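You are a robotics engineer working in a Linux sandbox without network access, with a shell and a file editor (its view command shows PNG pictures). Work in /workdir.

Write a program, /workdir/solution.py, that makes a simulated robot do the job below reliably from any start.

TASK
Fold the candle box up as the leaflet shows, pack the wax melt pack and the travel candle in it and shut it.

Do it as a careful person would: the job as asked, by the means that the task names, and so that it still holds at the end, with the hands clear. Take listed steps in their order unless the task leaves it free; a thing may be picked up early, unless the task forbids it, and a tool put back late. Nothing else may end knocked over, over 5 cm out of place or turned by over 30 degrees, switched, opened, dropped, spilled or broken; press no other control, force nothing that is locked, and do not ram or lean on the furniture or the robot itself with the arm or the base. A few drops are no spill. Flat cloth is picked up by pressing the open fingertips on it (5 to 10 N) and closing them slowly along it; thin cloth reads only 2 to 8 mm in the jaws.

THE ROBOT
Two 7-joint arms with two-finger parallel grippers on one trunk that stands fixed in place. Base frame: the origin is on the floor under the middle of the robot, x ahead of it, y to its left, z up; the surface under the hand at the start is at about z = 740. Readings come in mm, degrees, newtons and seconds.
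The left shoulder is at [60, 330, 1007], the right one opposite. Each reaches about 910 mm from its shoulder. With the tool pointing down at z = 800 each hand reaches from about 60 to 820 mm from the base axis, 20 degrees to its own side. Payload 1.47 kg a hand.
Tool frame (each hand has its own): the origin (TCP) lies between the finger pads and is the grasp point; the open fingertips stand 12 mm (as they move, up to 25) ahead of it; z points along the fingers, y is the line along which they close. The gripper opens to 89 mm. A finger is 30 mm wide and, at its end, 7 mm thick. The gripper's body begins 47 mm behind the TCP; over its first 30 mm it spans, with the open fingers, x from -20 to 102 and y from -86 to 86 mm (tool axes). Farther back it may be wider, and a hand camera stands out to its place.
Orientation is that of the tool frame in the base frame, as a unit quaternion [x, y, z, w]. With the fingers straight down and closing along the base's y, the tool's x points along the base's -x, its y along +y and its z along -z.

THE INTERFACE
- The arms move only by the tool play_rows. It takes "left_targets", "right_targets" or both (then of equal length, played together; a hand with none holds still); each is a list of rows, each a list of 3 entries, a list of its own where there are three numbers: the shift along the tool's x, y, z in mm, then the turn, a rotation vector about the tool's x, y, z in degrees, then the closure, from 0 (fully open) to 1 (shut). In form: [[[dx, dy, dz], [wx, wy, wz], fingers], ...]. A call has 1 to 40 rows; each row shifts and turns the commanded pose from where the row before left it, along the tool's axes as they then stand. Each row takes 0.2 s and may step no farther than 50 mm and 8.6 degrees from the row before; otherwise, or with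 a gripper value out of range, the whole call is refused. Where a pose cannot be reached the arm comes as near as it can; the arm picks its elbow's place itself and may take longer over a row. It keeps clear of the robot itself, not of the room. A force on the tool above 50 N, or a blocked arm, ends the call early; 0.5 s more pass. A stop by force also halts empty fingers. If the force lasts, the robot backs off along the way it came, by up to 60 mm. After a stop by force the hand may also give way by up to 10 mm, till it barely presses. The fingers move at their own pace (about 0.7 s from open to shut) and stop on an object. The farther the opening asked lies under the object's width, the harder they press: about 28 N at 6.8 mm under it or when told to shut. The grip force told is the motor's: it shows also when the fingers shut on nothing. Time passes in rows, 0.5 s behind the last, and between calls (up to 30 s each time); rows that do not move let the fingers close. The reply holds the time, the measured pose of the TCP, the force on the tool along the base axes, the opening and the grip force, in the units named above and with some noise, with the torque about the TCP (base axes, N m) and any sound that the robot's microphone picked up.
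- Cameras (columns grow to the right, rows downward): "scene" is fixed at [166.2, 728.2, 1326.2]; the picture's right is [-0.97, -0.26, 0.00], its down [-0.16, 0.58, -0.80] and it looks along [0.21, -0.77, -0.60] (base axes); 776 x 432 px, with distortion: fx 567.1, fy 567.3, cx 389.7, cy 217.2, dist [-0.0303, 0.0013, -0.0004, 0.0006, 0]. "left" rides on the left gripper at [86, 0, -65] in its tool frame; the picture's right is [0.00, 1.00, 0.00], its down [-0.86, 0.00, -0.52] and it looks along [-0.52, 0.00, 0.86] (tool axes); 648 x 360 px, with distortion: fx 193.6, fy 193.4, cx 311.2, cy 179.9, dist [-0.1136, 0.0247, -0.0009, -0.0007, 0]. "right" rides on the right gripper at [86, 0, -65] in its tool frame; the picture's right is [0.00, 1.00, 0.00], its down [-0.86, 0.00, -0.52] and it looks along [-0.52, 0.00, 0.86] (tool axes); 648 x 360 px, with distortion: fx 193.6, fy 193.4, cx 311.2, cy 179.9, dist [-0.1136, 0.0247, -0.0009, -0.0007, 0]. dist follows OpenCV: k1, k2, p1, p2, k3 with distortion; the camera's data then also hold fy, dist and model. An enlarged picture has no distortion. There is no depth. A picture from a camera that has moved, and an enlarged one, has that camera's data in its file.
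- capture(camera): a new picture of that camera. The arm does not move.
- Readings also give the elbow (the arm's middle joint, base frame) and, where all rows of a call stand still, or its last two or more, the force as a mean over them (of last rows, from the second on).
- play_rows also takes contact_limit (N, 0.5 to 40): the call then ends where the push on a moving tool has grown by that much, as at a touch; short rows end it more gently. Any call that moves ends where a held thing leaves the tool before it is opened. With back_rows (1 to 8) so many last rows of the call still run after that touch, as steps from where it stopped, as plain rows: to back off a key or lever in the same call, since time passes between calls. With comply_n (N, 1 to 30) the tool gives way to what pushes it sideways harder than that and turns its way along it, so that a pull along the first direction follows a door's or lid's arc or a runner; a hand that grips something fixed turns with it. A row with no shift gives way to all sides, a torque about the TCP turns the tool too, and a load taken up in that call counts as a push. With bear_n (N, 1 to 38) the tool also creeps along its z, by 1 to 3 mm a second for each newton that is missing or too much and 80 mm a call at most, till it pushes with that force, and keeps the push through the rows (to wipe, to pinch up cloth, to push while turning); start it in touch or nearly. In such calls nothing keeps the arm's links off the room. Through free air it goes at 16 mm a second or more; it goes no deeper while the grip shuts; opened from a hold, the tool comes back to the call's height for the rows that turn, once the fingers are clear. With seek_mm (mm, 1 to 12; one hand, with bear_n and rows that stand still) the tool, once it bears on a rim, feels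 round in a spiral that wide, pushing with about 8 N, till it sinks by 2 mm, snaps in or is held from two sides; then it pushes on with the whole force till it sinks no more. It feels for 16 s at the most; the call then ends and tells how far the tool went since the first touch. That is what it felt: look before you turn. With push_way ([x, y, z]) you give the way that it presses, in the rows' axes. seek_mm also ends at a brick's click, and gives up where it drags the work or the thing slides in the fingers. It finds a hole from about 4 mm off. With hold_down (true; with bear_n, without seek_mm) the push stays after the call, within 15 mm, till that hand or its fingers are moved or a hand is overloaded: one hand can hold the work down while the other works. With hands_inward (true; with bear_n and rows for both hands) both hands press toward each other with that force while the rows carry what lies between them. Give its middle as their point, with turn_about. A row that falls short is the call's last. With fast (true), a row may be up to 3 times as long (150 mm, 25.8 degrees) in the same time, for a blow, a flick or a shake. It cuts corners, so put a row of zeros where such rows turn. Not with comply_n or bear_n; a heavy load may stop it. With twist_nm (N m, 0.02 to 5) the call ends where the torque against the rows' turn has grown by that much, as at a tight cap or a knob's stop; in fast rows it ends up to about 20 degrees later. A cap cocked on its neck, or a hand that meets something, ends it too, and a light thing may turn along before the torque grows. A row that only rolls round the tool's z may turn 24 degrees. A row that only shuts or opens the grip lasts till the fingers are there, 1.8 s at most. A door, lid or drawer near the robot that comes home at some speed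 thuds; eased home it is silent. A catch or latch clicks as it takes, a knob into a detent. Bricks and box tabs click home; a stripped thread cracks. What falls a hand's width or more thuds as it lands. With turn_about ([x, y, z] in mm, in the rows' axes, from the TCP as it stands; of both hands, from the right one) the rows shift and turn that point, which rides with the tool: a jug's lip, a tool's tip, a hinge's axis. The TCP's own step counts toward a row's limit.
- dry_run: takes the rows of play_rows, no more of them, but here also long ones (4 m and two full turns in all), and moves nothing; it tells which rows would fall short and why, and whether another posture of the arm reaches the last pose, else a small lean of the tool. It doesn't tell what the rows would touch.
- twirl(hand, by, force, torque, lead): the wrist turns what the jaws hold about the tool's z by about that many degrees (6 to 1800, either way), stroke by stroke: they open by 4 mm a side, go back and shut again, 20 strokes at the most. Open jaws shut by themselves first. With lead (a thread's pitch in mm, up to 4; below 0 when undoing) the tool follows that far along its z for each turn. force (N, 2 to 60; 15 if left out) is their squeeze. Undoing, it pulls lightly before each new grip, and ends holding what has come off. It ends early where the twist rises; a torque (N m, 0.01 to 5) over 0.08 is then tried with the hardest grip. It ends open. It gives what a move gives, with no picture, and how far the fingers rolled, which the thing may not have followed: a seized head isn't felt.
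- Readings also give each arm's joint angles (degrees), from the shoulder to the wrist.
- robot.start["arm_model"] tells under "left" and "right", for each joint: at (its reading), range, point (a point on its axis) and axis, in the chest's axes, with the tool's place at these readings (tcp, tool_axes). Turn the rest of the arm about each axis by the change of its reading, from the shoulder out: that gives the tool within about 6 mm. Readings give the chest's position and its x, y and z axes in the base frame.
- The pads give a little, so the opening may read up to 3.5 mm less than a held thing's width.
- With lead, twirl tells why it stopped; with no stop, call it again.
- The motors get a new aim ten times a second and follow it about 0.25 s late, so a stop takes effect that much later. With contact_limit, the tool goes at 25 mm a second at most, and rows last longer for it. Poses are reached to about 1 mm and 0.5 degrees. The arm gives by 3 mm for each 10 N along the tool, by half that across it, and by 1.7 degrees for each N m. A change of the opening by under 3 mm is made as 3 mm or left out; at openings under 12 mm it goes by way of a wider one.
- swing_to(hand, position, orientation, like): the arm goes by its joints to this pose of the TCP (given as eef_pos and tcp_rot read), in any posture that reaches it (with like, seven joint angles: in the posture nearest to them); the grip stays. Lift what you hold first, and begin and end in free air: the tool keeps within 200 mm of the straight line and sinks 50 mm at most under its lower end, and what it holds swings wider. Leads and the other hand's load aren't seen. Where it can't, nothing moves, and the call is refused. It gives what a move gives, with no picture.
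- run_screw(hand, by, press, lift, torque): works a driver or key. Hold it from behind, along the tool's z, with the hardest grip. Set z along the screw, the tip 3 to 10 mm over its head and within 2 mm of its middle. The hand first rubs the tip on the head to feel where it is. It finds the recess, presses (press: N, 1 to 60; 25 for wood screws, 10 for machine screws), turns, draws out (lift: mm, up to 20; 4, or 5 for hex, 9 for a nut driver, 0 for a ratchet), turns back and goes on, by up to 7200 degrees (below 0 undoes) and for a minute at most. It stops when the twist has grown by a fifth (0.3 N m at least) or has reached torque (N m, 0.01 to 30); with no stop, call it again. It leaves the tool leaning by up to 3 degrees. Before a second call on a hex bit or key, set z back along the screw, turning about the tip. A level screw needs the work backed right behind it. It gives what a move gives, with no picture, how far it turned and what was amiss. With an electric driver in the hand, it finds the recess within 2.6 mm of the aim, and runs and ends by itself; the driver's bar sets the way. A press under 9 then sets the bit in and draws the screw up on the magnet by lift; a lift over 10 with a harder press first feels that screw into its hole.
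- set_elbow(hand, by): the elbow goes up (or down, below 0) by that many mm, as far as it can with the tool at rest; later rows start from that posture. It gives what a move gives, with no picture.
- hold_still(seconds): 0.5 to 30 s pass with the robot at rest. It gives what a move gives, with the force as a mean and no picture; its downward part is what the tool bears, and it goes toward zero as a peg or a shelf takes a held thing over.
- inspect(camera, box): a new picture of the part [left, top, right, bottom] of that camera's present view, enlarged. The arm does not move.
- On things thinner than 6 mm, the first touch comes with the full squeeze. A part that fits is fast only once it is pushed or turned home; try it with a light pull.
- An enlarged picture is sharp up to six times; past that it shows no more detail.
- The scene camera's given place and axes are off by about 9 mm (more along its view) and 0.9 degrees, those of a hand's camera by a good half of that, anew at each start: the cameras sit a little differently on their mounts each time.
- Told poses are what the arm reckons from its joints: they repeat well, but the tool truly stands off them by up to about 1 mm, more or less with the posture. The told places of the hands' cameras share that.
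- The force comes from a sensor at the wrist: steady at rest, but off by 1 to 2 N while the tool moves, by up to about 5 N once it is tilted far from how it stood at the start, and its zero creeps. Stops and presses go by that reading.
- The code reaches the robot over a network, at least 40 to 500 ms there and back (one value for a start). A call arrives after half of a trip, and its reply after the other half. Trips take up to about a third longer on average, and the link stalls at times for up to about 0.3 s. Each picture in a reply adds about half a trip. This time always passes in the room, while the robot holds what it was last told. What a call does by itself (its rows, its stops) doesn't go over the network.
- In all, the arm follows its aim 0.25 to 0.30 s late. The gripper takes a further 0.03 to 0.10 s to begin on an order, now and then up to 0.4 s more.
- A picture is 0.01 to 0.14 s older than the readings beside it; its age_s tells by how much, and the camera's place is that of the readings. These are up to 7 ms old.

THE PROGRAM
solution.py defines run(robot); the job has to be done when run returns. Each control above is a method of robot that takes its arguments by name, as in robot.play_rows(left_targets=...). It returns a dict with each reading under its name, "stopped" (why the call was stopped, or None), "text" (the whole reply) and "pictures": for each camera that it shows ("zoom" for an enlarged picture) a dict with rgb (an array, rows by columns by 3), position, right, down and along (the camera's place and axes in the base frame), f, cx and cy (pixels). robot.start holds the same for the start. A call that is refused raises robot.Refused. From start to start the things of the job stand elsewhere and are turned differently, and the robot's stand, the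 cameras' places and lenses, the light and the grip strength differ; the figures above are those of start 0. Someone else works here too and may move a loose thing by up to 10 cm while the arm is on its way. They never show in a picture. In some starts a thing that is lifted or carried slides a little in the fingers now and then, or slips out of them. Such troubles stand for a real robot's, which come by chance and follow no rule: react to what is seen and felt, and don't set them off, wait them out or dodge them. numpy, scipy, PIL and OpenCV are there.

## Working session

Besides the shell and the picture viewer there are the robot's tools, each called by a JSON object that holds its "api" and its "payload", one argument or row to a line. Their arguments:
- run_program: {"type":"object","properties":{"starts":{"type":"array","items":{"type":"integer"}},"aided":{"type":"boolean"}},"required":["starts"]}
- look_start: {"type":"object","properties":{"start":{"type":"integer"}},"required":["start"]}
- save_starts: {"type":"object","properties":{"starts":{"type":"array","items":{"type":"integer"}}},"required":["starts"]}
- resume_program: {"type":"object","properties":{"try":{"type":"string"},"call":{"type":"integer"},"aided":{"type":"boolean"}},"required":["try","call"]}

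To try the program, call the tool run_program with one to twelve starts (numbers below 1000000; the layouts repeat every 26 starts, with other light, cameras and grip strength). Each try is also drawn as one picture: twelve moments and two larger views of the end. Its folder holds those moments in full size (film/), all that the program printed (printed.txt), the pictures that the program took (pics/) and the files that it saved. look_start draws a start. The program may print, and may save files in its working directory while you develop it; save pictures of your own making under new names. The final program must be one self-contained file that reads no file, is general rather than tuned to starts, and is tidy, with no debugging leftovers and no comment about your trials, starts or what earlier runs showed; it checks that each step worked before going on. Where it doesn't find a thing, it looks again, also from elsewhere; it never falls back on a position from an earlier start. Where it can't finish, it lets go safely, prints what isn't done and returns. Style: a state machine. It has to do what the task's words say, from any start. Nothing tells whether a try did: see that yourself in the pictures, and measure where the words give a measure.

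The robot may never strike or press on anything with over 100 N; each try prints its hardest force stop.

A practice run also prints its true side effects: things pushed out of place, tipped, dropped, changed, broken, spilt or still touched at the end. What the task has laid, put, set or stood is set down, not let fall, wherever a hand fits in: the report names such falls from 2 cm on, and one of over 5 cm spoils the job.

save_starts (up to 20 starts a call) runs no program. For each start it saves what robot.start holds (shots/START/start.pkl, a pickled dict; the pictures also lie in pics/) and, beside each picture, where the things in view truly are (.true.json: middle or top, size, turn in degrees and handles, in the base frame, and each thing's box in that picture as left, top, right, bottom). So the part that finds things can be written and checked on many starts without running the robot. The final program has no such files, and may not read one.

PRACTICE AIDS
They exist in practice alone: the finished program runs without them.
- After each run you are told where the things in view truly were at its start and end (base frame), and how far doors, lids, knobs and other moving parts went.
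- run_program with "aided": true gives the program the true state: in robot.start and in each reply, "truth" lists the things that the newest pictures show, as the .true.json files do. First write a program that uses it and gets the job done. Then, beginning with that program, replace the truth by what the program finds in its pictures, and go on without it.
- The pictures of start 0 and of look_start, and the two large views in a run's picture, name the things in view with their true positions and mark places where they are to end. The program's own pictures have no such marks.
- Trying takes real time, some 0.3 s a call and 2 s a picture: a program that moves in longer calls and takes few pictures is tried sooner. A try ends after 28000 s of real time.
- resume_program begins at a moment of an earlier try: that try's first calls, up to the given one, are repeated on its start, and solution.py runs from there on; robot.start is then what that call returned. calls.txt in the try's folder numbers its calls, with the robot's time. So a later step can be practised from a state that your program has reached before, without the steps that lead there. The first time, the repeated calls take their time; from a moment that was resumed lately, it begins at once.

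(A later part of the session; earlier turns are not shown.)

{"api": "run_program", "payload": {
  "starts": [162,163,164,165,166,167,169,170,171,172,173,174]
}}

```text
start 162: the program ran to its end; ended at 691 s after 363 calls; force stops 0; side effects: none; picture: runs/072_start162/film.png
truly, at the start (base frame, mm): candle box middle [455.0, -68.0, 741.0], turned 144.0 degrees; wax melt pack middle [618.0, -197.0, 752.0], turned 29.0 degrees; candle box inside top [454.0, -69.0, 743.0], turned 144.0 degrees; travel candle middle [613.0, 71.0, 754.0], turned -90.0 degrees; yellow t-shirt middle [440.0, 286.0, 768.0], its own corners (two of the hem, then the upper outer ends) [[377.0, 304.0, 742.0], [406.0, 217.0, 742.0], [436.0, 190.0, 741.0], [396.0, 368.0, 741.0]], the middle of its top edge [540.0, 265.0, 742.0], 20% lying open; candle box right front ear middle [434.0, 53.0, 741.0], turned to -0.0 degrees (shut 90.0, open 0.0); candle box inner wall middle [531.0, 37.0, 741.0], turned to 0.0 degrees (shut 90.0, open 0.0); candle box wall top middle [518.0, 18.0, 741.0], turned to 0.0 degrees (shut 90.0, open 0.0); candle box left lid wing middle [422.0, -248.0, 741.0], turned to 0.0 degrees (shut 90.0, open 0.0); candle box front wall middle [505.0, 0.0, 741.0], turned to -0.0 degrees (shut 90.0, open 0.0); candle box lid middle [360.0, -199.0, 741.0], turned to -0.0 degrees (shut 90.0, open 0.0); candle box right side middle [384.0, -16.0, 741.0], turned to 0.0 degrees (shut 90.0, open 0.0); candle box left back ear middle [478.0, -187.0, 741.0], turned to 0.0 degrees (shut 90.0, open 0.0); candle box back wall middle [406.0, -136.0, 741.0], turned to -0.0 degrees (shut 90.0, open 0.0); candle box lid flap middle [317.0, -259.0, 741.0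], turned to 0.0 degrees (shut 90.0, open 0.0); candle box right lid wing middle [295.0, -155.0, 741.0], turned to 0.0 degrees (shut 90.0, open 0.0)
truly, at the end (base frame, mm): candle box middle [445.0, -29.0, 741.0], turned -179.0 degrees; candle box inside top [445.0, -31.0, 743.0], turned -179.0 degrees; candle box wall top middle [444.0, 32.0, 781.0], turned to 86.8 degrees (shut 90.0, open 0.0); candle box inner wall middle [444.0, 28.0, 762.0], turned to 92.2 degrees (shut 90.0, open 0.0); candle box front wall middle [444.0, 35.0, 761.0], turned to 89.2 degrees (shut 90.0, open 0.0); candle box lid flap middle [444.0, 23.0, 759.0], turned to 83.1 degrees (shut 90.0, open 0.0); candle box lid middle [445.0, -37.0, 777.0], turned to 96.2 degrees (shut 90.0, open 0.0); candle box right side middle [376.0, -30.0, 761.0], turned to 89.8 degrees (shut 90.0, open 0.0); candle box right lid wing middle [379.0, -36.0, 763.0], turned to 87.1 degrees (shut 90.0, open 0.0); candle box left lid wing middle [510.0, -34.0, 763.0], turned to 87.1 degrees (shut 90.0, open 0.0); candle box left side middle [514.0, -28.0, 761.0], turned to 89.8 degrees (shut 90.0, open 0.0); candle box back wall middle [446.0, -95.0, 761.0], turned to 86.9 degrees (shut 90.0, open 0.0); candle box left back ear middle [492.0, -90.0, 761.0], turned to 89.3 degrees (shut 90.0, open 0.0); yellow t-shirt middle [440.0, 286.0, 768.0], its own corners (two of the hem, then the upper outer ends) [[377.0, 304.0, 742.0], [406.0, 217.0, 742.0], [436.0, 190.0, 741.0], [396.0, 368.0, 741.0]], the middle of its top edge [540.0, 265.0, 742.0], 20% lying open; box leaflet middle [787.0, -95.0, 873.0], turned -94.0 degrees; towel middle [469.0, -411.0, 759.0], its own corners [[376.0, -414.0, 741.0], [459.0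, -455.0, 741.0], [593.0, -432.0, 741.0], [540.0, -406.0, 772.0]], 20% lying open
truly, parts that move: candle box right front ear turns from 90 (shut) to 0 (open) degrees: -0 at the start, -0.2 to 142.8 on the way, 89.5 at the end; candle box inner wall turns from 90 (shut) to 0 (open) degrees: 0 at the start, 0 to 121.9 on the way, 92.2 at the end; candle box wall top turns from 90 (shut) to 0 (open) degrees: 0 at the start, -0.1 to 88.4 on the way, 86.8 at the end; candle box left lid wing turns from 90 (shut) to 0 (open) degrees: 0 at the start, -0.2 to 95.2 on the way, 87.1 at the end; candle box front wall turns from 90 (shut) to 0 (open) degrees: -0 at the start, -1.7 to 91.6 on the way, 89.2 at the end; candle box lid turns from 90 (shut) to 0 (open) degrees: -0 at the start, -1.9 to 96.4 on the way, 96.2 at the end; candle box right side turns from 90 (shut) to 0 (open) degrees: 0 at the start, 0 to 129.3 on the way, 89.8 at the end; candle box left back ear turns from 90 (shut) to 0 (open) degrees: 0 at the start, -0.5 to 141.9 on the way, 89.3 at the end
pack_candle: the travel candle has moved.
pack_candle: the box was not to be made out.
The box is folded, packed and shut.

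start 163: the program ran to its end; ended at 627 s after 338 calls; force stops 0; side effects: none; picture: runs/072_start163/film.png
truly, at the start (base frame, mm): candle box middle [319.0, 143.0, 741.0], turned -166.0 degrees; wax melt pack middle [522.0, -33.0, 752.0], turned 166.0 degrees; candle box inside top [319.0, 141.0, 743.0], turned -166.0 degrees; travel candle middle [517.0, 216.0, 754.0], turned -112.0 degrees; candle box left lid wing middle [436.0, 3.0, 741.0], turned to 0.0 degrees (shut 90.0, open 0.0); candle box lid middle [359.0, -14.0, 741.0], turned to -0.0 degrees (shut 90.0, open 0.0); candle box lid flap middle [378.0, -86.0, 741.0], turned to 0.0 degrees (shut 90.0, open 0.0); candle box left back ear middle [425.0, 85.0, 741.0], turned to 0.0 degrees (shut 90.0, open 0.0); box leaflet middle [691.0, 42.0, 873.0], turned -92.0 degrees; candle box back wall middle [340.0, 62.0, 741.0], turned to -0.0 degrees (shut 90.0, open 0.0); candle box right lid wing middle [284.0, -36.0, 741.0], turned to 0.0 degrees (shut 90.0, open 0.0); candle box left side middle [405.0, 165.0, 741.0], turned to -0.0 degrees (shut 90.0, open 0.0); yellow t-shirt middle [340.0, 436.0, 768.0], its own corners (two of the hem, then the upper outer ends) [[277.0, 454.0, 742.0], [306.0, 367.0, 742.0], [336.0, 340.0, 741.0], [296.0, 518.0, 741.0]], the middle of its top edge [440.0, 415.0, 742.0], 20% lying open; candle box right back ear middle [254.0, 40.0, 741.0], turned to 0.0 degrees (shut 90.0, open 0.0); candle box left front ear middle [383.0, 247.0, 741.0], turned to -0.0 degrees (shut 90.0, open 0.0); towel middle [369.0, -261.0, 759.0], its own corners [[275.0, -264.0, 741.0], [359.0, -305.0, 741.0], [493.0, -282.0, 741.0], [440.0, -256.0, 772.0]],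 20% lying open
truly, at the end (base frame, mm): candle box middle [458.0, 115.0, 741.0], turned -179.0 degrees; candle box inside top [458.0, 114.0, 743.0], turned -179.0 degrees; candle box wall top middle [457.0, 176.0, 781.0], turned to 86.4 degrees (shut 90.0, open 0.0); candle box inner wall middle [457.0, 172.0, 762.0], turned to 92.7 degrees (shut 90.0, open 0.0); candle box front wall middle [457.0, 180.0, 761.0], turned to 89.2 degrees (shut 90.0, open 0.0); candle box lid flap middle [457.0, 168.0, 759.0], turned to 82.9 degrees (shut 90.0, open 0.0); candle box lid middle [458.0, 108.0, 777.0], turned to 96.2 degrees (shut 90.0, open 0.0); candle box right side middle [389.0, 114.0, 761.0], turned to 89.8 degrees (shut 90.0, open 0.0); candle box right lid wing middle [393.0, 109.0, 763.0], turned to 87.1 degrees (shut 90.0, open 0.0); candle box left lid wing middle [523.0, 111.0, 763.0], turned to 87.1 degrees (shut 90.0, open 0.0); candle box left side middle [527.0, 116.0, 761.0], turned to 89.8 degrees (shut 90.0, open 0.0); candle box back wall middle [459.0, 50.0, 761.0], turned to 86.9 degrees (shut 90.0, open 0.0); candle box left back ear middle [505.0, 55.0, 761.0], turned to 89.3 degrees (shut 90.0, open 0.0); box leaflet middle [691.0, 42.0, 873.0], turned -92.0 degrees; yellow t-shirt middle [340.0, 436.0, 768.0], its own corners (two of the hem, then the upper outer ends) [[277.0, 454.0, 742.0], [306.0, 367.0, 742.0], [336.0, 340.0, 741.0], [296.0, 518.0, 741.0]], the middle of its top edge [440.0, 415.0, 742.0], 21% lying open; folded yellow t-shirt middle [620.0, 427.0, 771.0], turned -89.0 degrees
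truly, parts that move: candle box left lid wing turns from 90 (shut) to 0 (open) degrees: 0 at the start, -0.2 to 95.1 on the way, 87.1 at the end; candle box lid turns from 90 (shut) to 0 (open) degrees: -0 at the start, -1.5 to 96.4 on the way, 96.2 at the end; candle box lid flap turns from 90 (shut) to 0 (open) degrees: 0 at the start, -0.3 to 110 on the way, 82.9 at the end; candle box left back ear turns from 90 (shut) to 0 (open) degrees: 0 at the start, 0 to 141.9 on the way, 89.3 at the end; candle box back wall turns from 90 (shut) to 0 (open) degrees: -0 at the start, -0.8 to 90.7 on the way, 86.9 at the end; candle box right lid wing turns from 90 (shut) to 0 (open) degrees: 0 at the start, -0.1 to 103 on the way, 87.1 at the end; candle box left side turns from 90 (shut) to 0 (open) degrees: -0 at the start, -0.1 to 127.1 on the way, 89.8 at the end; candle box right back ear turns from 90 (shut) to 0 (open) degrees: 0 at the start, 0 to 141.9 on the way, 89.3 at the end
The box is folded, packed and shut.

start 164: the program ran to its end; ended at 615 s after 316 calls; force stops 0; side effects: none; picture: runs/072_start164/film.png
truly, at the start (base frame, mm): candle box middle [436.0, -4.0, 741.0], turned 170.0 degrees; wax melt pack middle [610.0, -216.0, 752.0], turned 137.0 degrees; candle box inside top [436.0, -6.0, 743.0], turned 170.0 degrees; travel candle middle [617.0, 73.0, 754.0], turned -82.0 degrees; candle box inner wall middle [459.0, 123.0, 741.0], turned to 0.0 degrees (shut 90.0, open 0.0); yellow t-shirt middle [440.0, 286.0, 768.0], its own corners (two of the hem, then the upper outer ends) [[377.0, 304.0, 742.0], [406.0, 217.0, 742.0], [436.0, 190.0, 741.0], [396.0, 368.0, 741.0]], the middle of its top edge [540.0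, 265.0, 742.0], 20% lying open; candle box wall top middle [455.0, 101.0, 741.0], turned to 0.0 degrees (shut 90.0, open 0.0); candle box front wall middle [451.0, 78.0, 741.0], turned to -0.0 degrees (shut 90.0, open 0.0); candle box right front ear middle [364.0, 95.0, 741.0], turned to -0.0 degrees (shut 90.0, open 0.0); candle box left front ear middle [538.0, 63.0, 741.0], turned to -0.0 degrees (shut 90.0, open 0.0); candle box lid flap middle [393.0, -237.0, 741.0], turned to 0.0 degrees (shut 90.0, open 0.0); candle box right side middle [349.0, 12.0, 741.0], turned to 0.0 degrees (shut 90.0, open 0.0); candle box lid middle [407.0, -164.0, 741.0], turned to -0.0 degrees (shut 90.0, open 0.0); candle box left lid wing middle [484.0, -181.0, 741.0], turned to 0.0 degrees (shut 90.0, open 0.0); candle box right lid wing middle [329.0, -152.0, 741.0], turned to 0.0 degrees (shut 90.0, open 0.0); candle box left side middle [523.0, -20.0, 741.0], turned to -0.0 degrees (shut 90.0, open 0.0)
truly, at the end (base frame, mm): candle box middle [446.0, -29.0, 741.0], turned -180.0 degrees; candle box inside top [446.0, -31.0, 743.0], turned -180.0 degrees; candle box wall top middle [445.0, 32.0, 781.0], turned to 85.9 degrees (shut 90.0, open 0.0); candle box inner wall middle [445.0, 28.0, 762.0], turned to 93.1 degrees (shut 90.0, open 0.0); candle box front wall middle [445.0, 35.0, 761.0], turned to 89.2 degrees (shut 90.0, open 0.0); candle box lid flap middle [445.0, 23.0, 759.0], turned to 83.1 degrees (shut 90.0, open 0.0); candle box lid middle [446.0, -36.0, 777.0], turned to 96.2 degrees (shut 90.0, open 0.0); candle box right side middle [377.0, -30.0, 761.0], turned to 89.8 degrees (shut 90.0, open 0.0); candle box right lid wing middle [380.0, -35.0, 763.0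], turned to 87.1 degrees (shut 90.0, open 0.0); candle box left lid wing middle [511.0, -34.0, 763.0], turned to 87.1 degrees (shut 90.0, open 0.0); candle box left side middle [515.0, -29.0, 761.0], turned to 89.8 degrees (shut 90.0, open 0.0); candle box back wall middle [446.0, -94.0, 761.0], turned to 86.9 degrees (shut 90.0, open 0.0); candle box left back ear middle [493.0, -90.0, 761.0], turned to 89.3 degrees (shut 90.0, open 0.0); yellow t-shirt middle [440.0, 286.0, 768.0], its own corners (two of the hem, then the upper outer ends) [[377.0, 304.0, 742.0], [406.0, 217.0, 742.0], [436.0, 190.0, 741.0], [396.0, 368.0, 741.0]], the middle of its top edge [540.0, 265.0, 742.0], 20% lying open; box leaflet middle [777.0, -98.0, 873.0], turned -88.0 degrees; towel middle [469.0, -411.0, 759.0], its own corners [[376.0, -414.0, 741.0], [459.0, -455.0, 741.0], [593.0, -432.0, 741.0], [540.0, -406.0, 772.0]], 20% lying open
truly, parts that move: candle box inner wall turns from 90 (shut) to 0 (open) degrees: 0 at the start, 0 to 121.7 on the way, 93.1 at the end; candle box wall top turns from 90 (shut) to 0 (open) degrees: 0 at the start, -0.1 to 87.1 on the way, 85.9 at the end; candle box front wall turns from 90 (shut) to 0 (open) degrees: -0 at the start, -0.2 to 91.5 on the way, 89.2 at the end; candle box right front ear turns from 90 (shut) to 0 (open) degrees: -0 at the start, -0 to 142.5 on the way, 89.5 at the end; candle box left front ear turns from 90 (shut) to 0 (open) degrees: -0 at the start, -0.3 to 141.8 on the way, 89.5 at the end; candle box lid flap turns from 90 (shut) to 0 (open) degrees: 0 at the start, 0 to 109.3 on the way, 83.1 at the end; candle box right side turns from 90 (shut) to 0 (open) degrees: 0 at the start, 0 to 123.5 on the way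, 89.8 at the end; candle box lid turns from 90 (shut) to 0 (open) degrees: -0 at the start, -0.3 to 96.4 on the way, 96.2 at the end
The box is folded, packed and shut.

start 165: the program ran to its end; ended at 706 s after 333 calls; force stops 0; side effects: none; picture: runs/072_start165/film.png
truly, at the start (base frame, mm): candle box middle [362.0, -7.0, 741.0], turned 165.0 degrees; wax melt pack middle [560.0, -187.0, 752.0], turned 152.0 degrees; candle box inside top [361.0, -8.0, 743.0], turned 165.0 degrees; travel candle middle [579.0, 110.0, 754.0], turned -65.0 degrees; candle box left lid wing middle [397.0, -186.0, 741.0], turned to 0.0 degrees (shut 90.0, open 0.0); candle box inner wall middle [394.0, 118.0, 741.0], turned to 0.0 degrees (shut 90.0, open 0.0); candle box wall top middle [388.0, 96.0, 741.0], turned to 0.0 degrees (shut 90.0, open 0.0); candle box left front ear middle [469.0, 53.0, 741.0], turned to -0.0 degrees (shut 90.0, open 0.0); candle box left back ear middle [426.0, -109.0, 741.0], turned to 0.0 degrees (shut 90.0, open 0.0); candle box front wall middle [383.0, 74.0, 741.0], turned to -0.0 degrees (shut 90.0, open 0.0); candle box lid middle [321.0, -164.0, 741.0], turned to 0.0 degrees (shut 90.0, open 0.0); towel middle [419.0, -361.0, 759.0], its own corners [[326.0, -364.0, 741.0], [409.0, -405.0, 741.0], [543.0, -382.0, 741.0], [490.0, -356.0, 772.0]], 20% lying open; candle box lid flap middle [302.0, -235.0, 741.0], turned to 0.0 degrees (shut 90.0, open 0.0); candle box back wall middle [341.0, -88.0, 741.0], turned to -0.0 degrees (shut 90.0, open 0.0); candle box left side middle [447.0, -29.0, 741.0], turned to -0.0 degrees (shut 90.0, open 0.0); candle box right front ear middle [297.0, 98.0, 741.0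], turned to -0.0 degrees (shut 90.0, open 0.0)
truly, at the end (base frame, mm): candle box middle [456.0, 17.0, 741.0], turned -179.0 degrees; candle box inside top [456.0, 15.0, 743.0], turned -179.0 degrees; candle box wall top middle [455.0, 78.0, 781.0], turned to 86.1 degrees (shut 90.0, open 0.0); candle box inner wall middle [455.0, 74.0, 762.0], turned to 93.0 degrees (shut 90.0, open 0.0); candle box front wall middle [455.0, 81.0, 761.0], turned to 89.2 degrees (shut 90.0, open 0.0); candle box lid flap middle [456.0, 69.0, 759.0], turned to 82.8 degrees (shut 90.0, open 0.0); candle box lid middle [457.0, 10.0, 777.0], turned to 96.3 degrees (shut 90.0, open 0.0); candle box right side middle [387.0, 16.0, 761.0], turned to 89.8 degrees (shut 90.0, open 0.0); candle box right lid wing middle [391.0, 10.0, 763.0], turned to 87.1 degrees (shut 90.0, open 0.0); candle box left lid wing middle [522.0, 13.0, 763.0], turned to 87.1 degrees (shut 90.0, open 0.0); candle box left side middle [526.0, 18.0, 761.0], turned to 89.8 degrees (shut 90.0, open 0.0); candle box back wall middle [458.0, -48.0, 761.0], turned to 86.9 degrees (shut 90.0, open 0.0); candle box left back ear middle [504.0, -43.0, 761.0], turned to 89.3 degrees (shut 90.0, open 0.0); box leaflet middle [745.0, -69.0, 873.0], turned -88.0 degrees; yellow t-shirt middle [390.0, 336.0, 768.0], its own corners (two of the hem, then the upper outer ends) [[327.0, 354.0, 742.0], [356.0, 267.0, 742.0], [386.0, 240.0, 741.0], [346.0, 418.0, 741.0]], the middle of its top edge [490.0, 315.0, 742.0], 20% lying open; towel middle [419.0, -361.0, 759.0], its own corners [[326.0, -364.0, 741.0], [409.0, -405.0, 741.0], [543.0, -382.0, 741.0], [490.0, -356.0, 772.0]], 20% lying open
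truly, parts that move: candle box left lid wing turns from 90 (shut) to 0 (open) degrees: 0 at the start, -0.5 to 97.3 on the way, 87.1 at the end; candle box inner wall turns from 90 (shut) to 0 (open) degrees: 0 at the start, 0 to 121.6 on the way, 93 at the end; candle box wall top turns from 90 (shut) to 0 (open) degrees: 0 at the start, -0.1 to 87.7 on the way, 86.1 at the end; candle box left front ear turns from 90 (shut) to 0 (open) degrees: -0 at the start, -0 to 142.1 on the way, 89.5 at the end; candle box left back ear turns from 90 (shut) to 0 (open) degrees: 0 at the start, -0.7 to 141.7 on the way, 89.3 at the end; candle box front wall turns from 90 (shut) to 0 (open) degrees: -0 at the start, -1.6 to 91.7 on the way, 89.2 at the end; candle box lid turns from 90 (shut) to 0 (open) degrees: 0 at the start, -0.6 to 96.4 on the way, 96.3 at the end; candle box lid flap turns from 90 (shut) to 0 (open) degrees: 0 at the start, 0 to 107.9 on the way, 82.8 at the end
The box is folded, packed and shut.

start 166: the program ran to its end; ended at 451 s after 257 calls; force stops 0; side effects: none; picture: runs/072_start166/film.png
truly, at the start (base frame, mm): candle box middle [365.0, 159.0, 741.0], turned -149.0 degrees; wax melt pack middle [567.0, -112.0, 752.0], turned 60.0 degrees; candle box inside top [366.0, 157.0, 743.0], turned -149.0 degrees; travel candle middle [575.0, 211.0, 754.0], turned -109.0 degrees; yellow t-shirt middle [390.0, 436.0, 768.0], its own corners (two of the hem, then the upper outer ends) [[327.0, 454.0, 742.0], [356.0, 367.0, 742.0], [386.0, 340.0, 741.0], [346.0, 518.0, 741.0]], the middle of its top edge [490.0, 415.0, 742.0], 20% lying open; folded yellow t-shirt middle [670.0, 427.0, 771.0], turned -89.0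 degrees; candle box left front ear middle [397.0, 277.0, 741.0], turned to -0.0 degrees (shut 90.0, open 0.0); candle box right lid wing middle [382.0, -23.0, 741.0], turned to 0.0 degrees (shut 90.0, open 0.0); folded yellow t-shirt middle [680.0, 431.0, 750.0], turned -91.0 degrees; candle box lid flap middle [486.0, -44.0, 741.0], turned to 0.0 degrees (shut 90.0, open 0.0); candle box left side middle [441.0, 204.0, 741.0], turned to -0.0 degrees (shut 90.0, open 0.0); candle box lid middle [448.0, 20.0, 741.0], turned to -0.0 degrees (shut 90.0, open 0.0); candle box right back ear middle [332.0, 42.0, 741.0], turned to 0.0 degrees (shut 90.0, open 0.0); towel middle [419.0, -261.0, 759.0], its own corners [[325.0, -264.0, 741.0], [409.0, -305.0, 741.0], [543.0, -282.0, 741.0], [490.0, -256.0, 772.0]], 20% lying open; candle box inner wall middle [299.0, 270.0, 741.0], turned to 0.0 degrees (shut 90.0, open 0.0); candle box wall top middle [310.0, 250.0, 741.0], turned to 0.0 degrees (shut 90.0, open 0.0)
truly, at the end (base frame, mm): candle box middle [402.0, 164.0, 742.0], turned -172.0 degrees; wax melt pack middle [567.0, -112.0, 752.0], turned 60.0 degrees; candle box inside top [402.0, 162.0, 743.0], turned -172.0 degrees; travel candle middle [575.0, 211.0, 754.0], turned -109.0 degrees; candle box inner wall middle [387.0, 268.0, 774.0], turned to 55.3 degrees (shut 90.0, open 0.0); candle box right front ear middle [343.0, 220.0, 766.0], turned to 82.8 degrees (shut 90.0, open 0.0); candle box wall top middle [387.0, 268.0, 753.0], turned to 26.8 degrees (shut 90.0, open 0.0); candle box front wall middle [390.0, 246.0, 746.0], turned to 13.7 degrees (shut 90.0, open 0.0); candle box left front ear middle [449.0, 248.0, 766.0], turned to 47.5 degrees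 (shut 90.0, open 0.0); candle box right side middle [328.0, 154.0, 761.0], turned to 75.5 degrees (shut 90.0, open 0.0); candle box right back ear middle [358.0, 94.0, 766.0], turned to 82.6 degrees (shut 90.0, open 0.0); candle box left back ear middle [464.0, 108.0, 767.0], turned to 81.8 degrees (shut 90.0, open 0.0); candle box lid middle [424.0, 3.0, 741.0], turned to 0.0 degrees (shut 90.0, open 0.0); candle box left side middle [476.0, 174.0, 760.0], turned to 70.8 degrees (shut 90.0, open 0.0); candle box back wall middle [413.0, 81.0, 742.0], turned to -0.0 degrees (shut 90.0, open 0.0); candle box right lid wing middle [346.0, -10.0, 742.0], turned to 1.4 degrees (shut 90.0, open 0.0)
truly, parts that move: candle box left front ear turns from 90 (shut) to 0 (open) degrees: -0 at the start, -0.3 to 141.4 on the way, 47.5 at the end; candle box right lid wing turns from 90 (shut) to 0 (open) degrees: 0 at the start, 0 to 2.7 on the way, 1.4 at the end; candle box lid flap turns from 90 (shut) to 0 (open) degrees: 0 at the start, 0 to 0 on the way, 0 at the end; candle box left side turns from 90 (shut) to 0 (open) degrees: -0 at the start, -0.1 to 125.4 on the way, 70.8 at the end; candle box lid turns from 90 (shut) to 0 (open) degrees: -0 at the start, -0 to 9.6 on the way, 0 at the end; candle box right back ear turns from 90 (shut) to 0 (open) degrees: 0 at the start, 0 to 142.4 on the way, 82.6 at the end; candle box inner wall turns from 90 (shut) to 0 (open) degrees: 0 at the start, 0 to 121.5 on the way, 55.3 at the end; candle box wall top turns from 90 (shut) to 0 (open) degrees: 0 at the start, -0.1 to 61.1 on the way, 26.8 at the end
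fold_front_wall: a pose was out of reach.
fold_front_wall: a pose was out of reach.
fold_front_wall: the box was not to be made out.
fold_front_wall: the box was not to be made out.
Not done: fold front wall and the steps after it.

start 167: the program ran to its end; ended at 718 s after 368 calls; force stops 0; side effects: none; picture: runs/072_start167/film.png
truly, at the start (base frame, mm): candle box middle [427.0, 68.0, 741.0], turned -176.0 degrees; wax melt pack middle [583.0, -178.0, 752.0], turned -92.0 degrees; candle box inside top [427.0, 66.0, 743.0], turned -176.0 degrees; travel candle middle [569.0, 170.0, 754.0], turned -93.0 degrees; pink tray middle [680.0, -373.0, 754.0], turned -90.0 degrees; towel middle [419.0, -311.0, 759.0], its own corners [[326.0, -314.0, 741.0], [409.0, -355.0, 741.0], [543.0, -332.0, 741.0], [490.0, -306.0, 772.0]], 20% lying open; candle box lid flap middle [442.0, -168.0, 741.0], turned to 0.0 degrees (shut 90.0, open 0.0); candle box left lid wing middle [516.0, -92.0, 741.0], turned to 0.0 degrees (shut 90.0, open 0.0); candle box inner wall middle [418.0, 197.0, 741.0], turned to 0.0 degrees (shut 90.0, open 0.0); candle box wall top middle [420.0, 174.0, 741.0], turned to 0.0 degrees (shut 90.0, open 0.0); box leaflet middle [745.0, -3.0, 873.0], turned -90.0 degrees; candle box front wall middle [421.0, 151.0, 741.0], turned to -0.0 degrees (shut 90.0, open 0.0); candle box lid middle [437.0, -94.0, 741.0], turned to -0.0 degrees (shut 90.0, open 0.0); candle box right front ear middle [333.0, 147.0, 741.0], turned to -0.0 degrees (shut 90.0, open 0.0); yellow t-shirt middle [390.0, 386.0, 768.0], its own corners (two of the hem, then the upper outer ends) [[327.0, 404.0, 742.0], [356.0, 317.0, 742.0],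 [386.0, 290.0, 741.0], [346.0, 468.0, 741.0]], the middle of its top edge [490.0, 365.0, 742.0], 20% lying open; candle box left front ear middle [509.0, 158.0, 741.0], turned to -0.0 degrees (shut 90.0, open 0.0)
truly, at the end (base frame, mm): candle box middle [441.0, 120.0, 741.0], turned -175.0 degrees; wax melt pack middle [466.0, 112.0, 755.0], turned -175.0 degrees; candle box inside top [441.0, 119.0, 743.0], turned -175.0 degrees; travel candle middle [408.0, 109.0, 757.0], turned -87.0 degrees; candle box lid flap middle [451.0, 10.0, 897.0], turned to 54.7 degrees (shut 90.0, open 0.0); candle box wall top middle [435.0, 181.0, 781.0], turned to 77.0 degrees (shut 90.0, open 0.0); candle box left lid wing middle [523.0, 32.0, 834.0], turned to 46.9 degrees (shut 90.0, open 0.0); candle box inner wall middle [436.0, 177.0, 763.0], turned to 101.7 degrees (shut 90.0, open 0.0); candle box front wall middle [435.0, 184.0, 761.0], turned to 89.4 degrees (shut 90.0, open 0.0); candle box lid middle [450.0, 16.0, 828.0], turned to 24.9 degrees (shut 90.0, open 0.0); candle box right side middle [371.0, 114.0, 761.0], turned to 88.1 degrees (shut 90.0, open 0.0); candle box right lid wing middle [377.0, 20.0, 834.0], turned to 55.0 degrees (shut 90.0, open 0.0); candle box left side middle [510.0, 127.0, 761.0], turned to 88.1 degrees (shut 90.0, open 0.0); candle box right back ear middle [399.0, 54.0, 762.0], turned to 84.8 degrees (shut 90.0, open 0.0); candle box back wall middle [448.0, 44.0, 757.0], turned to 49.8 degrees (shut 90.0, open 0.0); candle box left back ear middle [494.0, 62.0, 762.0], turned to 84.8 degrees (shut 90.0, open 0.0)
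truly, parts that move: candle box lid flap turns from 90 (shut) to 0 (open) degrees: 0 at the start, 0 to 99 on the way, 54.7 at the end; candle box left lid wing turns from 90 (shut) to 0 (open) degrees: 0 at the start, -0.6 to 95 on the way, 46.9 at the end; candle box inner wall turns from 90 (shut) to 0 (open) degrees: 0 at the start, 0 to 121.3 on the way, 101.7 at the end; candle box wall top turns from 90 (shut) to 0 (open) degrees: 0 at the start, -0.1 to 81.9 on the way, 77 at the end; candle box front wall turns from 90 (shut) to 0 (open) degrees: -0 at the start, -0.4 to 91.6 on the way, 89.4 at the end; candle box lid turns from 90 (shut) to 0 (open) degrees: -0 at the start, -0.5 to 46.6 on the way, 24.9 at the end; candle box right front ear turns from 90 (shut) to 0 (open) degrees: -0 at the start, -0.2 to 143.3 on the way, 89.5 at the end; candle box left front ear turns from 90 (shut) to 0 (open) degrees: -0 at the start, -0.2 to 141.7 on the way, 89.5 at the end
tuck_wings: a pose was out of reach.
tuck_wings: a pose was out of reach.
tuck_wings: a pose was out of reach.
Not done: tuck wings and the steps after it.

start 169: the program ran to its end; ended at 658 s after 341 calls; force stops 0; side effects: none; picture: runs/072_start169/film.png
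truly, at the start (base frame, mm): candle box middle [384.0, 93.0, 741.0], turned 174.0 degrees; wax melt pack middle [532.0, -108.0, 752.0], turned 26.0 degrees; candle box inside top [384.0, 91.0, 743.0], turned 174.0 degrees; travel candle middle [547.0, 204.0, 754.0], turned -73.0 degrees; candle box left lid wing middle [445.0, -79.0, 741.0], turned to 0.0 degrees (shut 90.0, open 0.0); candle box lid flap middle [360.0, -142.0, 741.0], turned to 0.0 degrees (shut 90.0, open 0.0); candle box inner wall middle [398.0, 221.0, 741.0], turned to 0.0 degrees (shut 90.0, open 0.0); towel middle [369.0, -261.0, 759.0], its own corners [[276.0, -264.0, 741.0], [359.0, -305.0, 741.0], [493.0, -282.0, 741.0], [440.0, -256.0, 772.0]], 20% lying open; candle box lid middle [367.0, -68.0, 741.0], turned to -0.0 degrees (shut 90.0, open 0.0); candle box wall top middle [395.0, 199.0, 741.0], turned to 0.0 degrees (shut 90.0, open 0.0); yellow t-shirt middle [340.0, 436.0, 768.0], its own corners (two of the hem, then the upper outer ends) [[277.0, 454.0, 742.0], [306.0, 367.0, 742.0], [336.0, 340.0, 741.0], [296.0, 518.0, 741.0]], the middle of its top edge [440.0, 415.0, 742.0], 20% lying open; candle box front wall middle [393.0, 176.0, 741.0], turned to -0.0 degrees (shut 90.0, open 0.0); candle box left front ear middle [481.0, 168.0, 741.0], turned to -0.0 degrees (shut 90.0, open 0.0); candle box left back ear middle [463.0, 1.0, 741.0], turned to 0.0 degrees (shut 90.0, open 0.0); candle box right front ear middle [305.0, 187.0, 741.0], turned to -0.0 degrees (shut 90.0, open 0.0); candle box back wall middle [375.0, 10.0, 741.0], turned to -0.0 degrees (shut 90.0, open 0.0)
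truly, at the end (base frame, mm): candle box middle [455.0, 104.0, 741.0], turned -179.0 degrees; candle box inside top [455.0, 103.0, 743.0], turned -179.0 degrees; candle box wall top middle [454.0, 166.0, 781.0], turned to 86.3 degrees (shut 90.0, open 0.0); candle box inner wall middle [454.0, 162.0, 762.0], turned to 92.9 degrees (shut 90.0, open 0.0); candle box front wall middle [454.0, 169.0, 761.0], turned to 89.2 degrees (shut 90.0, open 0.0); candle box lid flap middle [454.0, 157.0, 759.0], turned to 82.8 degrees (shut 90.0, open 0.0); candle box lid middle [456.0, 97.0, 777.0], turned to 96.2 degrees (shut 90.0, open 0.0); candle box right side middle [386.0, 103.0, 761.0], turned to 89.8 degrees (shut 90.0, open 0.0); candle box right lid wing middle [390.0, 98.0, 763.0], turned to 87.1 degrees (shut 90.0, open 0.0); candle box left lid wing middle [521.0, 100.0, 763.0], turned to 87.1 degrees (shut 90.0, open 0.0); candle box left side middle [524.0, 106.0, 761.0], turned to 89.8 degrees (shut 90.0, open 0.0); candle box back wall middle [457.0, 39.0, 761.0], turned to 87.0 degrees (shut 90.0, open 0.0); candle box left back ear middle [503.0, 44.0, 761.0], turned to 89.3 degrees (shut 90.0, open 0.0); box leaflet middle [698.0, 30.0, 873.0], turned -90.0 degrees; yellow t-shirt middle [340.0, 436.0, 768.0], its own corners (two of the hem, then the upper outer ends) [[277.0, 454.0, 742.0], [306.0, 367.0, 742.0], [336.0, 340.0, 741.0], [296.0, 518.0, 741.0]], the middle of its top edge [440.0, 415.0, 742.0], 20% lying open; towel middle [369.0, -261.0, 759.0], its own corners [[276.0, -264.0, 741.0], [359.0, -305.0, 741.0], [493.0, -282.0, 741.0], [440.0, -256.0, 772.0]], 20% lying open
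truly, parts that move: candle box left lid wing turns from 90 (shut) to 0 (open) degrees: 0 at the start, -0.8 to 95.3 on the way, 87.1 at the end; candle box lid flap turns from 90 (shut) to 0 (open) degrees: 0 at the start, -0.4 to 108.6 on the way, 82.8 at the end; candle box inner wall turns from 90 (shut) to 0 (open) degrees: 0 at the start, 0 to 121.2 on the way, 92.9 at the end; candle box lid turns from 90 (shut) to 0 (open) degrees: -0 at the start, -0.4 to 96.4 on the way, 96.2 at the end; candle box wall top turns from 90 (shut) to 0 (open) degrees: 0 at the start, -0.1 to 87.7 on the way, 86.3 at the end; candle box front wall turns from 90 (shut) to 0 (open) degrees: -0 at the start, -0.8 to 91.4 on the way, 89.2 at the end; candle box left front ear turns from 90 (shut) to 0 (open) degrees: -0 at the start, -0.2 to 142.1 on the way, 89.5 at the end; candle box left back ear turns from 90 (shut) to 0 (open) degrees: 0 at the start, 0 to 141.5 on the way, 89.3 at the end
The box is folded, packed and shut.

start 170: the program ran to its end; ended at 632 s after 326 calls; force stops 0; side effects: none; picture: runs/072_start170/film.png
truly, at the start (base frame, mm): candle box middle [449.0, 88.0, 741.0], turned -168.0 degrees; wax melt pack middle [625.0, -105.0, 752.0], turned -19.0 degrees; candle box inside top [450.0, 87.0, 743.0], turned -168.0 degrees; travel candle middle [626.0, 176.0, 754.0], turned -103.0 degrees; yellow t-shirt middle [440.0, 436.0, 768.0], its own corners (two of the hem, then the upper outer ends) [[377.0, 454.0, 742.0], [406.0, 367.0, 742.0], [436.0, 340.0, 741.0], [396.0, 518.0, 741.0]], the middle of its top edge [540.0, 415.0, 742.0], 20% lying open; candle box left front ear middle [517.0, 190.0, 741.0],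 turned to -0.0 degrees (shut 90.0, open 0.0); candle box inner wall middle [421.0, 214.0, 741.0], turned to 0.0 degrees (shut 90.0, open 0.0); candle box wall top middle [426.0, 192.0, 741.0], turned to 0.0 degrees (shut 90.0, open 0.0); candle box front wall middle [431.0, 170.0, 741.0], turned to -0.0 degrees (shut 90.0, open 0.0); candle box lid middle [484.0, -70.0, 741.0], turned to -0.0 degrees (shut 90.0, open 0.0); candle box right lid wing middle [408.0, -90.0, 741.0], turned to 0.0 degrees (shut 90.0, open 0.0); candle box lid flap middle [500.0, -142.0, 741.0], turned to 0.0 degrees (shut 90.0, open 0.0); candle box back wall middle [467.0, 6.0, 741.0], turned to -0.0 degrees (shut 90.0, open 0.0); candle box right back ear middle [381.0, -12.0, 741.0], turned to 0.0 degrees (shut 90.0, open 0.0); folded yellow t-shirt middle [720.0, 428.0, 771.0], turned -89.0 degrees; candle box left lid wing middle [562.0, -56.0, 741.0], turned to 0.0 degrees (shut 90.0, open 0.0)
truly, at the end (base frame, mm): candle box middle [439.0, 117.0, 741.0], turned -179.0 degrees; candle box inside top [439.0, 115.0, 743.0], turned -179.0 degrees; candle box wall top middle [438.0, 178.0, 781.0], turned to 87.8 degrees (shut 90.0, open 0.0); candle box inner wall middle [439.0, 174.0, 761.0], turned to 92.5 degrees (shut 90.0, open 0.0); candle box front wall middle [438.0, 181.0, 761.0], turned to 89.3 degrees (shut 90.0, open 0.0); candle box lid flap middle [439.0, 170.0, 759.0], turned to 81.3 degrees (shut 90.0, open 0.0); candle box lid middle [440.0, 110.0, 777.0], turned to 96.3 degrees (shut 90.0, open 0.0); candle box right side middle [370.0, 116.0, 761.0], turned to 89.8 degrees (shut 90.0, open 0.0); candle box left lid wing middle [505.0, 112.0, 763.0], turned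 to 87.1 degrees (shut 90.0, open 0.0); candle box left side middle [508.0, 118.0, 761.0], turned to 89.8 degrees (shut 90.0, open 0.0); candle box back wall middle [440.0, 52.0, 761.0], turned to 86.9 degrees (shut 90.0, open 0.0); yellow t-shirt middle [440.0, 436.0, 768.0], its own corners (two of the hem, then the upper outer ends) [[377.0, 454.0, 742.0], [406.0, 367.0, 742.0], [436.0, 340.0, 741.0], [396.0, 518.0, 741.0]], the middle of its top edge [540.0, 415.0, 742.0], 20% lying open; box leaflet middle [800.0, 34.0, 873.0], turned -89.0 degrees; towel middle [469.0, -261.0, 759.0], its own corners [[376.0, -264.0, 741.0], [459.0, -305.0, 741.0], [593.0, -282.0, 741.0], [540.0, -256.0, 772.0]], 20% lying open; folded yellow t-shirt middle [720.0, 428.0, 771.0], turned -89.0 degrees; pink tray middle [730.0, -323.0, 754.0], turned -90.0 degrees
truly, parts that move: candle box left front ear turns from 90 (shut) to 0 (open) degrees: -0 at the start, -0 to 141.6 on the way, 89.5 at the end; candle box inner wall turns from 90 (shut) to 0 (open) degrees: 0 at the start, 0 to 123.8 on the way, 92.5 at the end; candle box wall top turns from 90 (shut) to 0 (open) degrees: 0 at the start, -0.1 to 87.8 on the way, 87.8 at the end; candle box front wall turns from 90 (shut) to 0 (open) degrees: -0 at the start, -2.3 to 91.7 on the way, 89.3 at the end; candle box lid turns from 90 (shut) to 0 (open) degrees: -0 at the start, -2.5 to 96.4 on the way, 96.3 at the end; candle box right lid wing turns from 90 (shut) to 0 (open) degrees: 0 at the start, 0 to 96.6 on the way, 87.1 at the end; candle box lid flap turns from 90 (shut) to 0 (open) degrees: 0 at the start, -0.2 to 108.8 on the way, 81.3 at the end; candle box back wall turns from 90 (shut) to 0 (open) degrees: -0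 at the start, -0.9 to 90.7 on the way, 86.9 at the end
The box is folded, packed and shut.

start 171: the program ran to its end; ended at 698 s after 391 calls; force stops 0; side effects: none; picture: runs/072_start171/film.png
truly, at the start (base frame, mm): candle box middle [452.0, 97.0, 742.0], turned 164.0 degrees; wax melt pack middle [588.0, -181.0, 752.0], turned -165.0 degrees; candle box inside top [451.0, 95.0, 744.0], turned 164.0 degrees; travel candle middle [629.0, 148.0, 754.0], turned -57.0 degrees; candle box lid flap middle [387.0, -130.0, 742.0], turned to 0.0 degrees (shut 90.0, open 0.0); candle box left lid wing middle [482.0, -84.0, 742.0], turned to 0.0 degrees (shut 90.0, open 0.0); candle box lid middle [407.0, -59.0, 742.0], turned to 0.2 degrees (shut 90.0, open 0.0); yellow t-shirt middle [440.0, 336.0, 768.0], its own corners (two of the hem, then the upper outer ends) [[377.0, 354.0, 742.0], [406.0, 267.0, 742.0], [436.0, 240.0, 741.0], [396.0, 418.0, 741.0]], the middle of its top edge [540.0, 315.0, 742.0], 21% lying open; candle box inner wall middle [488.0, 221.0, 743.0], turned to 0.0 degrees (shut 90.0, open 0.0); candle box right lid wing middle [331.0, -40.0, 742.0], turned to -0.0 degrees (shut 90.0, open 0.0); candle box left back ear middle [514.0, -8.0, 742.0], turned to 0.2 degrees (shut 90.0, open 0.0); candle box wall top middle [481.0, 199.0, 743.0], turned to 0.0 degrees (shut 90.0, open 0.0); candle box right front ear middle [390.0, 203.0, 743.0], turned to -0.0 degrees (shut 90.0, open 0.0); candle box back wall middle [429.0, 16.0, 742.0], turned to 0.2 degrees (shut 90.0, open 0.0); candle box front wall middle [475.0, 177.0, 743.0], turned to 0.0 degrees (shut 90.0, open 0.0); towel middle [469.0, -361.0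, 759.0], its own corners [[376.0, -364.0, 741.0], [459.0, -405.0, 741.0], [593.0, -382.0, 741.0], [540.0, -356.0, 772.0]], 20% lying open
truly, at the end (base frame, mm): candle box middle [444.0, 25.0, 741.0], turned -178.0 degrees; candle box inside top [444.0, 23.0, 743.0], turned -178.0 degrees; candle box wall top middle [442.0, 86.0, 781.0], turned to 87.1 degrees (shut 90.0, open 0.0); candle box inner wall middle [442.0, 83.0, 762.0], turned to 93.0 degrees (shut 90.0, open 0.0); candle box front wall middle [442.0, 89.0, 761.0], turned to 89.3 degrees (shut 90.0, open 0.0); candle box lid flap middle [443.0, 78.0, 759.0], turned to 81.7 degrees (shut 90.0, open 0.0); candle box lid middle [445.0, 18.0, 777.0], turned to 96.3 degrees (shut 90.0, open 0.0); candle box right side middle [375.0, 23.0, 761.0], turned to 89.8 degrees (shut 90.0, open 0.0); candle box left lid wing middle [510.0, 22.0, 763.0], turned to 87.1 degrees (shut 90.0, open 0.0); candle box left side middle [513.0, 27.0, 761.0], turned to 89.8 degrees (shut 90.0, open 0.0); candle box back wall middle [446.0, -40.0, 761.0], turned to 86.9 degrees (shut 90.0, open 0.0); yellow t-shirt middle [440.0, 329.0, 764.0], its own corners (two of the hem, then the upper outer ends) [[376.0, 354.0, 742.0], [411.0, 262.0, 742.0], [431.0, 230.0, 741.0], [396.0, 419.0, 741.0]], the middle of its top edge [541.0, 315.0, 742.0], 21% lying open; box leaflet middle [800.0, -36.0, 873.0], turned -90.0 degrees; towel middle [469.0, -361.0, 759.0], its own corners [[376.0, -364.0, 741.0], [459.0, -405.0, 741.0], [593.0, -382.0, 741.0], [540.0, -356.0, 772.0]], 20% lying open; folded yellow t-shirt middle [720.0, 328.0, 771.0], turned -89.0 degrees; folded yellow t-shirt middle [730.0, 332.0, 750.0], turned -91.0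 degrees
truly, parts that move: candle box lid flap turns from 90 (shut) to 0 (open) degrees: 0 at the start, -0.4 to 109.9 on the way, 81.7 at the end; candle box left lid wing turns from 90 (shut) to 0 (open) degrees: 0 at the start, 0 to 95.6 on the way, 87.1 at the end; candle box lid turns from 90 (shut) to 0 (open) degrees: 0.2 at the start, -1.9 to 96.4 on the way, 96.3 at the end; candle box inner wall turns from 90 (shut) to 0 (open) degrees: 0 at the start, -1 to 121.5 on the way, 93 at the end; candle box right lid wing turns from 90 (shut) to 0 (open) degrees: -0 at the start, -0.3 to 102.5 on the way, 87.1 at the end; candle box left back ear turns from 90 (shut) to 0 (open) degrees: 0.2 at the start, 0.2 to 142.1 on the way, 89 at the end; candle box wall top turns from 90 (shut) to 0 (open) degrees: 0 at the start, -0.6 to 87.4 on the way, 87.1 at the end; candle box right front ear turns from 90 (shut) to 0 (open) degrees: -0 at the start, -0.5 to 142.5 on the way, 89.5 at the end
crease_near_side: the finger did not find its touch.
free_blank: the cloth did not come off the blank.
The box is folded, packed and shut.

start 172: the program ran to its end; ended at 669 s after 316 calls; force stops 0; side effects: none; picture: runs/072_start172/film.png
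truly, at the start (base frame, mm): candle box middle [500.0, 71.0, 741.0], turned 168.0 degrees; wax melt pack middle [688.0, -126.0, 752.0], turned 0.0 degrees; candle box inside top [500.0, 70.0, 743.0], turned 168.0 degrees; travel candle middle [683.0, 164.0, 754.0], turned -92.0 degrees; candle box inner wall middle [527.0, 198.0, 741.0], turned to 0.0 degrees (shut 90.0, open 0.0); candle box wall top middle [523.0, 175.0, 741.0], turned to 0.0 degrees (shut 90.0, open 0.0); candle box right front ear middle [432.0, 173.0, 741.0], turned to -0.0 degrees (shut 90.0, open 0.0); yellow t-shirt middle [490.0, 386.0, 768.0], its own corners (two of the hem, then the upper outer ends) [[427.0, 404.0, 742.0], [456.0, 317.0, 742.0], [486.0, 290.0, 741.0], [446.0, 468.0, 741.0]], the middle of its top edge [590.0, 365.0, 742.0], 20% lying open; candle box front wall middle [518.0, 153.0, 741.0], turned to -0.0 degrees (shut 90.0, open 0.0); candle box right side middle [413.0, 90.0, 741.0], turned to 0.0 degrees (shut 90.0, open 0.0); candle box left front ear middle [604.0, 135.0, 741.0], turned to -0.0 degrees (shut 90.0, open 0.0); candle box lid flap middle [450.0, -160.0, 741.0], turned to 0.0 degrees (shut 90.0, open 0.0); candle box lid middle [466.0, -87.0, 741.0], turned to -0.0 degrees (shut 90.0, open 0.0); candle box right lid wing middle [388.0, -73.0, 741.0], turned to 0.0 degrees (shut 90.0, open 0.0); candle box left side middle [587.0, 52.0, 741.0], turned to -0.0 degrees (shut 90.0, open 0.0); candle box left lid wing middle [542.0, -107.0, 741.0], turned to 0.0 degrees (shut 90.0, open 0.0)
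truly, at the end (base frame, mm): candle box middle [483.0, 71.0, 741.0], turned -179.0 degrees; candle box inside top [483.0, 70.0, 743.0], turned -179.0 degrees; candle box wall top middle [481.0, 132.0, 781.0], turned to 87.6 degrees (shut 90.0, open 0.0); candle box inner wall middle [481.0, 129.0, 761.0], turned to 93.0 degrees (shut 90.0, open 0.0); candle box front wall middle [481.0, 136.0, 761.0], turned to 89.3 degrees (shut 90.0, open 0.0); candle box lid flap middle [482.0, 125.0, 759.0], turned to 81.0 degrees (shut 90.0, open 0.0); candle box lid middle [483.0, 64.0, 777.0], turned to 96.3 degrees (shut 90.0, open 0.0); candle box right side middle [414.0, 70.0, 761.0], turned to 89.8 degrees (shut 90.0, open 0.0); candle box left lid wing middle [548.0, 67.0, 763.0], turned to 87.1 degrees (shut 90.0, open 0.0); candle box left side middle [552.0, 73.0, 761.0], turned to 89.8 degrees (shut 90.0, open 0.0); candle box back wall middle [484.0, 6.0, 761.0], turned to 86.9 degrees (shut 90.0, open 0.0); yellow t-shirt middle [490.0, 386.0, 768.0], its own corners (two of the hem, then the upper outer ends) [[427.0, 404.0, 742.0], [456.0, 317.0, 742.0], [486.0, 290.0, 741.0], [446.0, 468.0, 741.0]], the middle of its top edge [590.0, 365.0, 742.0], 20% lying open; towel middle [519.0, -311.0, 759.0], its own corners [[425.0, -314.0, 741.0], [509.0, -355.0, 741.0], [643.0, -332.0, 741.0], [590.0, -306.0, 772.0]], 20% lying open; box leaflet middle [844.0, 25.0, 873.0], turned -88.0 degrees; folded yellow t-shirt middle [770.0, 377.0, 771.0], turned -89.0 degrees; folded yellow t-shirt middle [780.0, 381.0, 750.0], turned -91.0 degrees
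truly, parts that move: candle box inner wall turns from 90 (shut) to 0 (open) degrees: 0 at the start, 0 to 122.1 on the way, 93 at the end; candle box wall top turns from 90 (shut) to 0 (open) degrees: 0 at the start, -0.1 to 87.8 on the way, 87.6 at the end; candle box right front ear turns from 90 (shut) to 0 (open) degrees: -0 at the start, -0 to 142.6 on the way, 89.5 at the end; candle box front wall turns from 90 (shut) to 0 (open) degrees: -0 at the start, -0.7 to 91.7 on the way, 89.3 at the end; candle box right side turns from 90 (shut) to 0 (open) degrees: 0 at the start, 0 to 122.9 on the way, 89.8 at the end; candle box left front ear turns from 90 (shut) to 0 (open) degrees: -0 at the start, -0.2 to 141.8 on the way, 89.5 at the end; candle box lid flap turns from 90 (shut) to 0 (open) degrees: 0 at the start, -0.3 to 108.2 on the way, 81 at the end; candle box lid turns from 90 (shut) to 0 (open) degrees: -0 at the start, -1 to 96.4 on the way, 96.3 at the end
The box is folded, packed and shut.

start 173: the program ran to its end; ended at 616 s after 324 calls; force stops 0; side effects: none; picture: runs/072_start173/film.png
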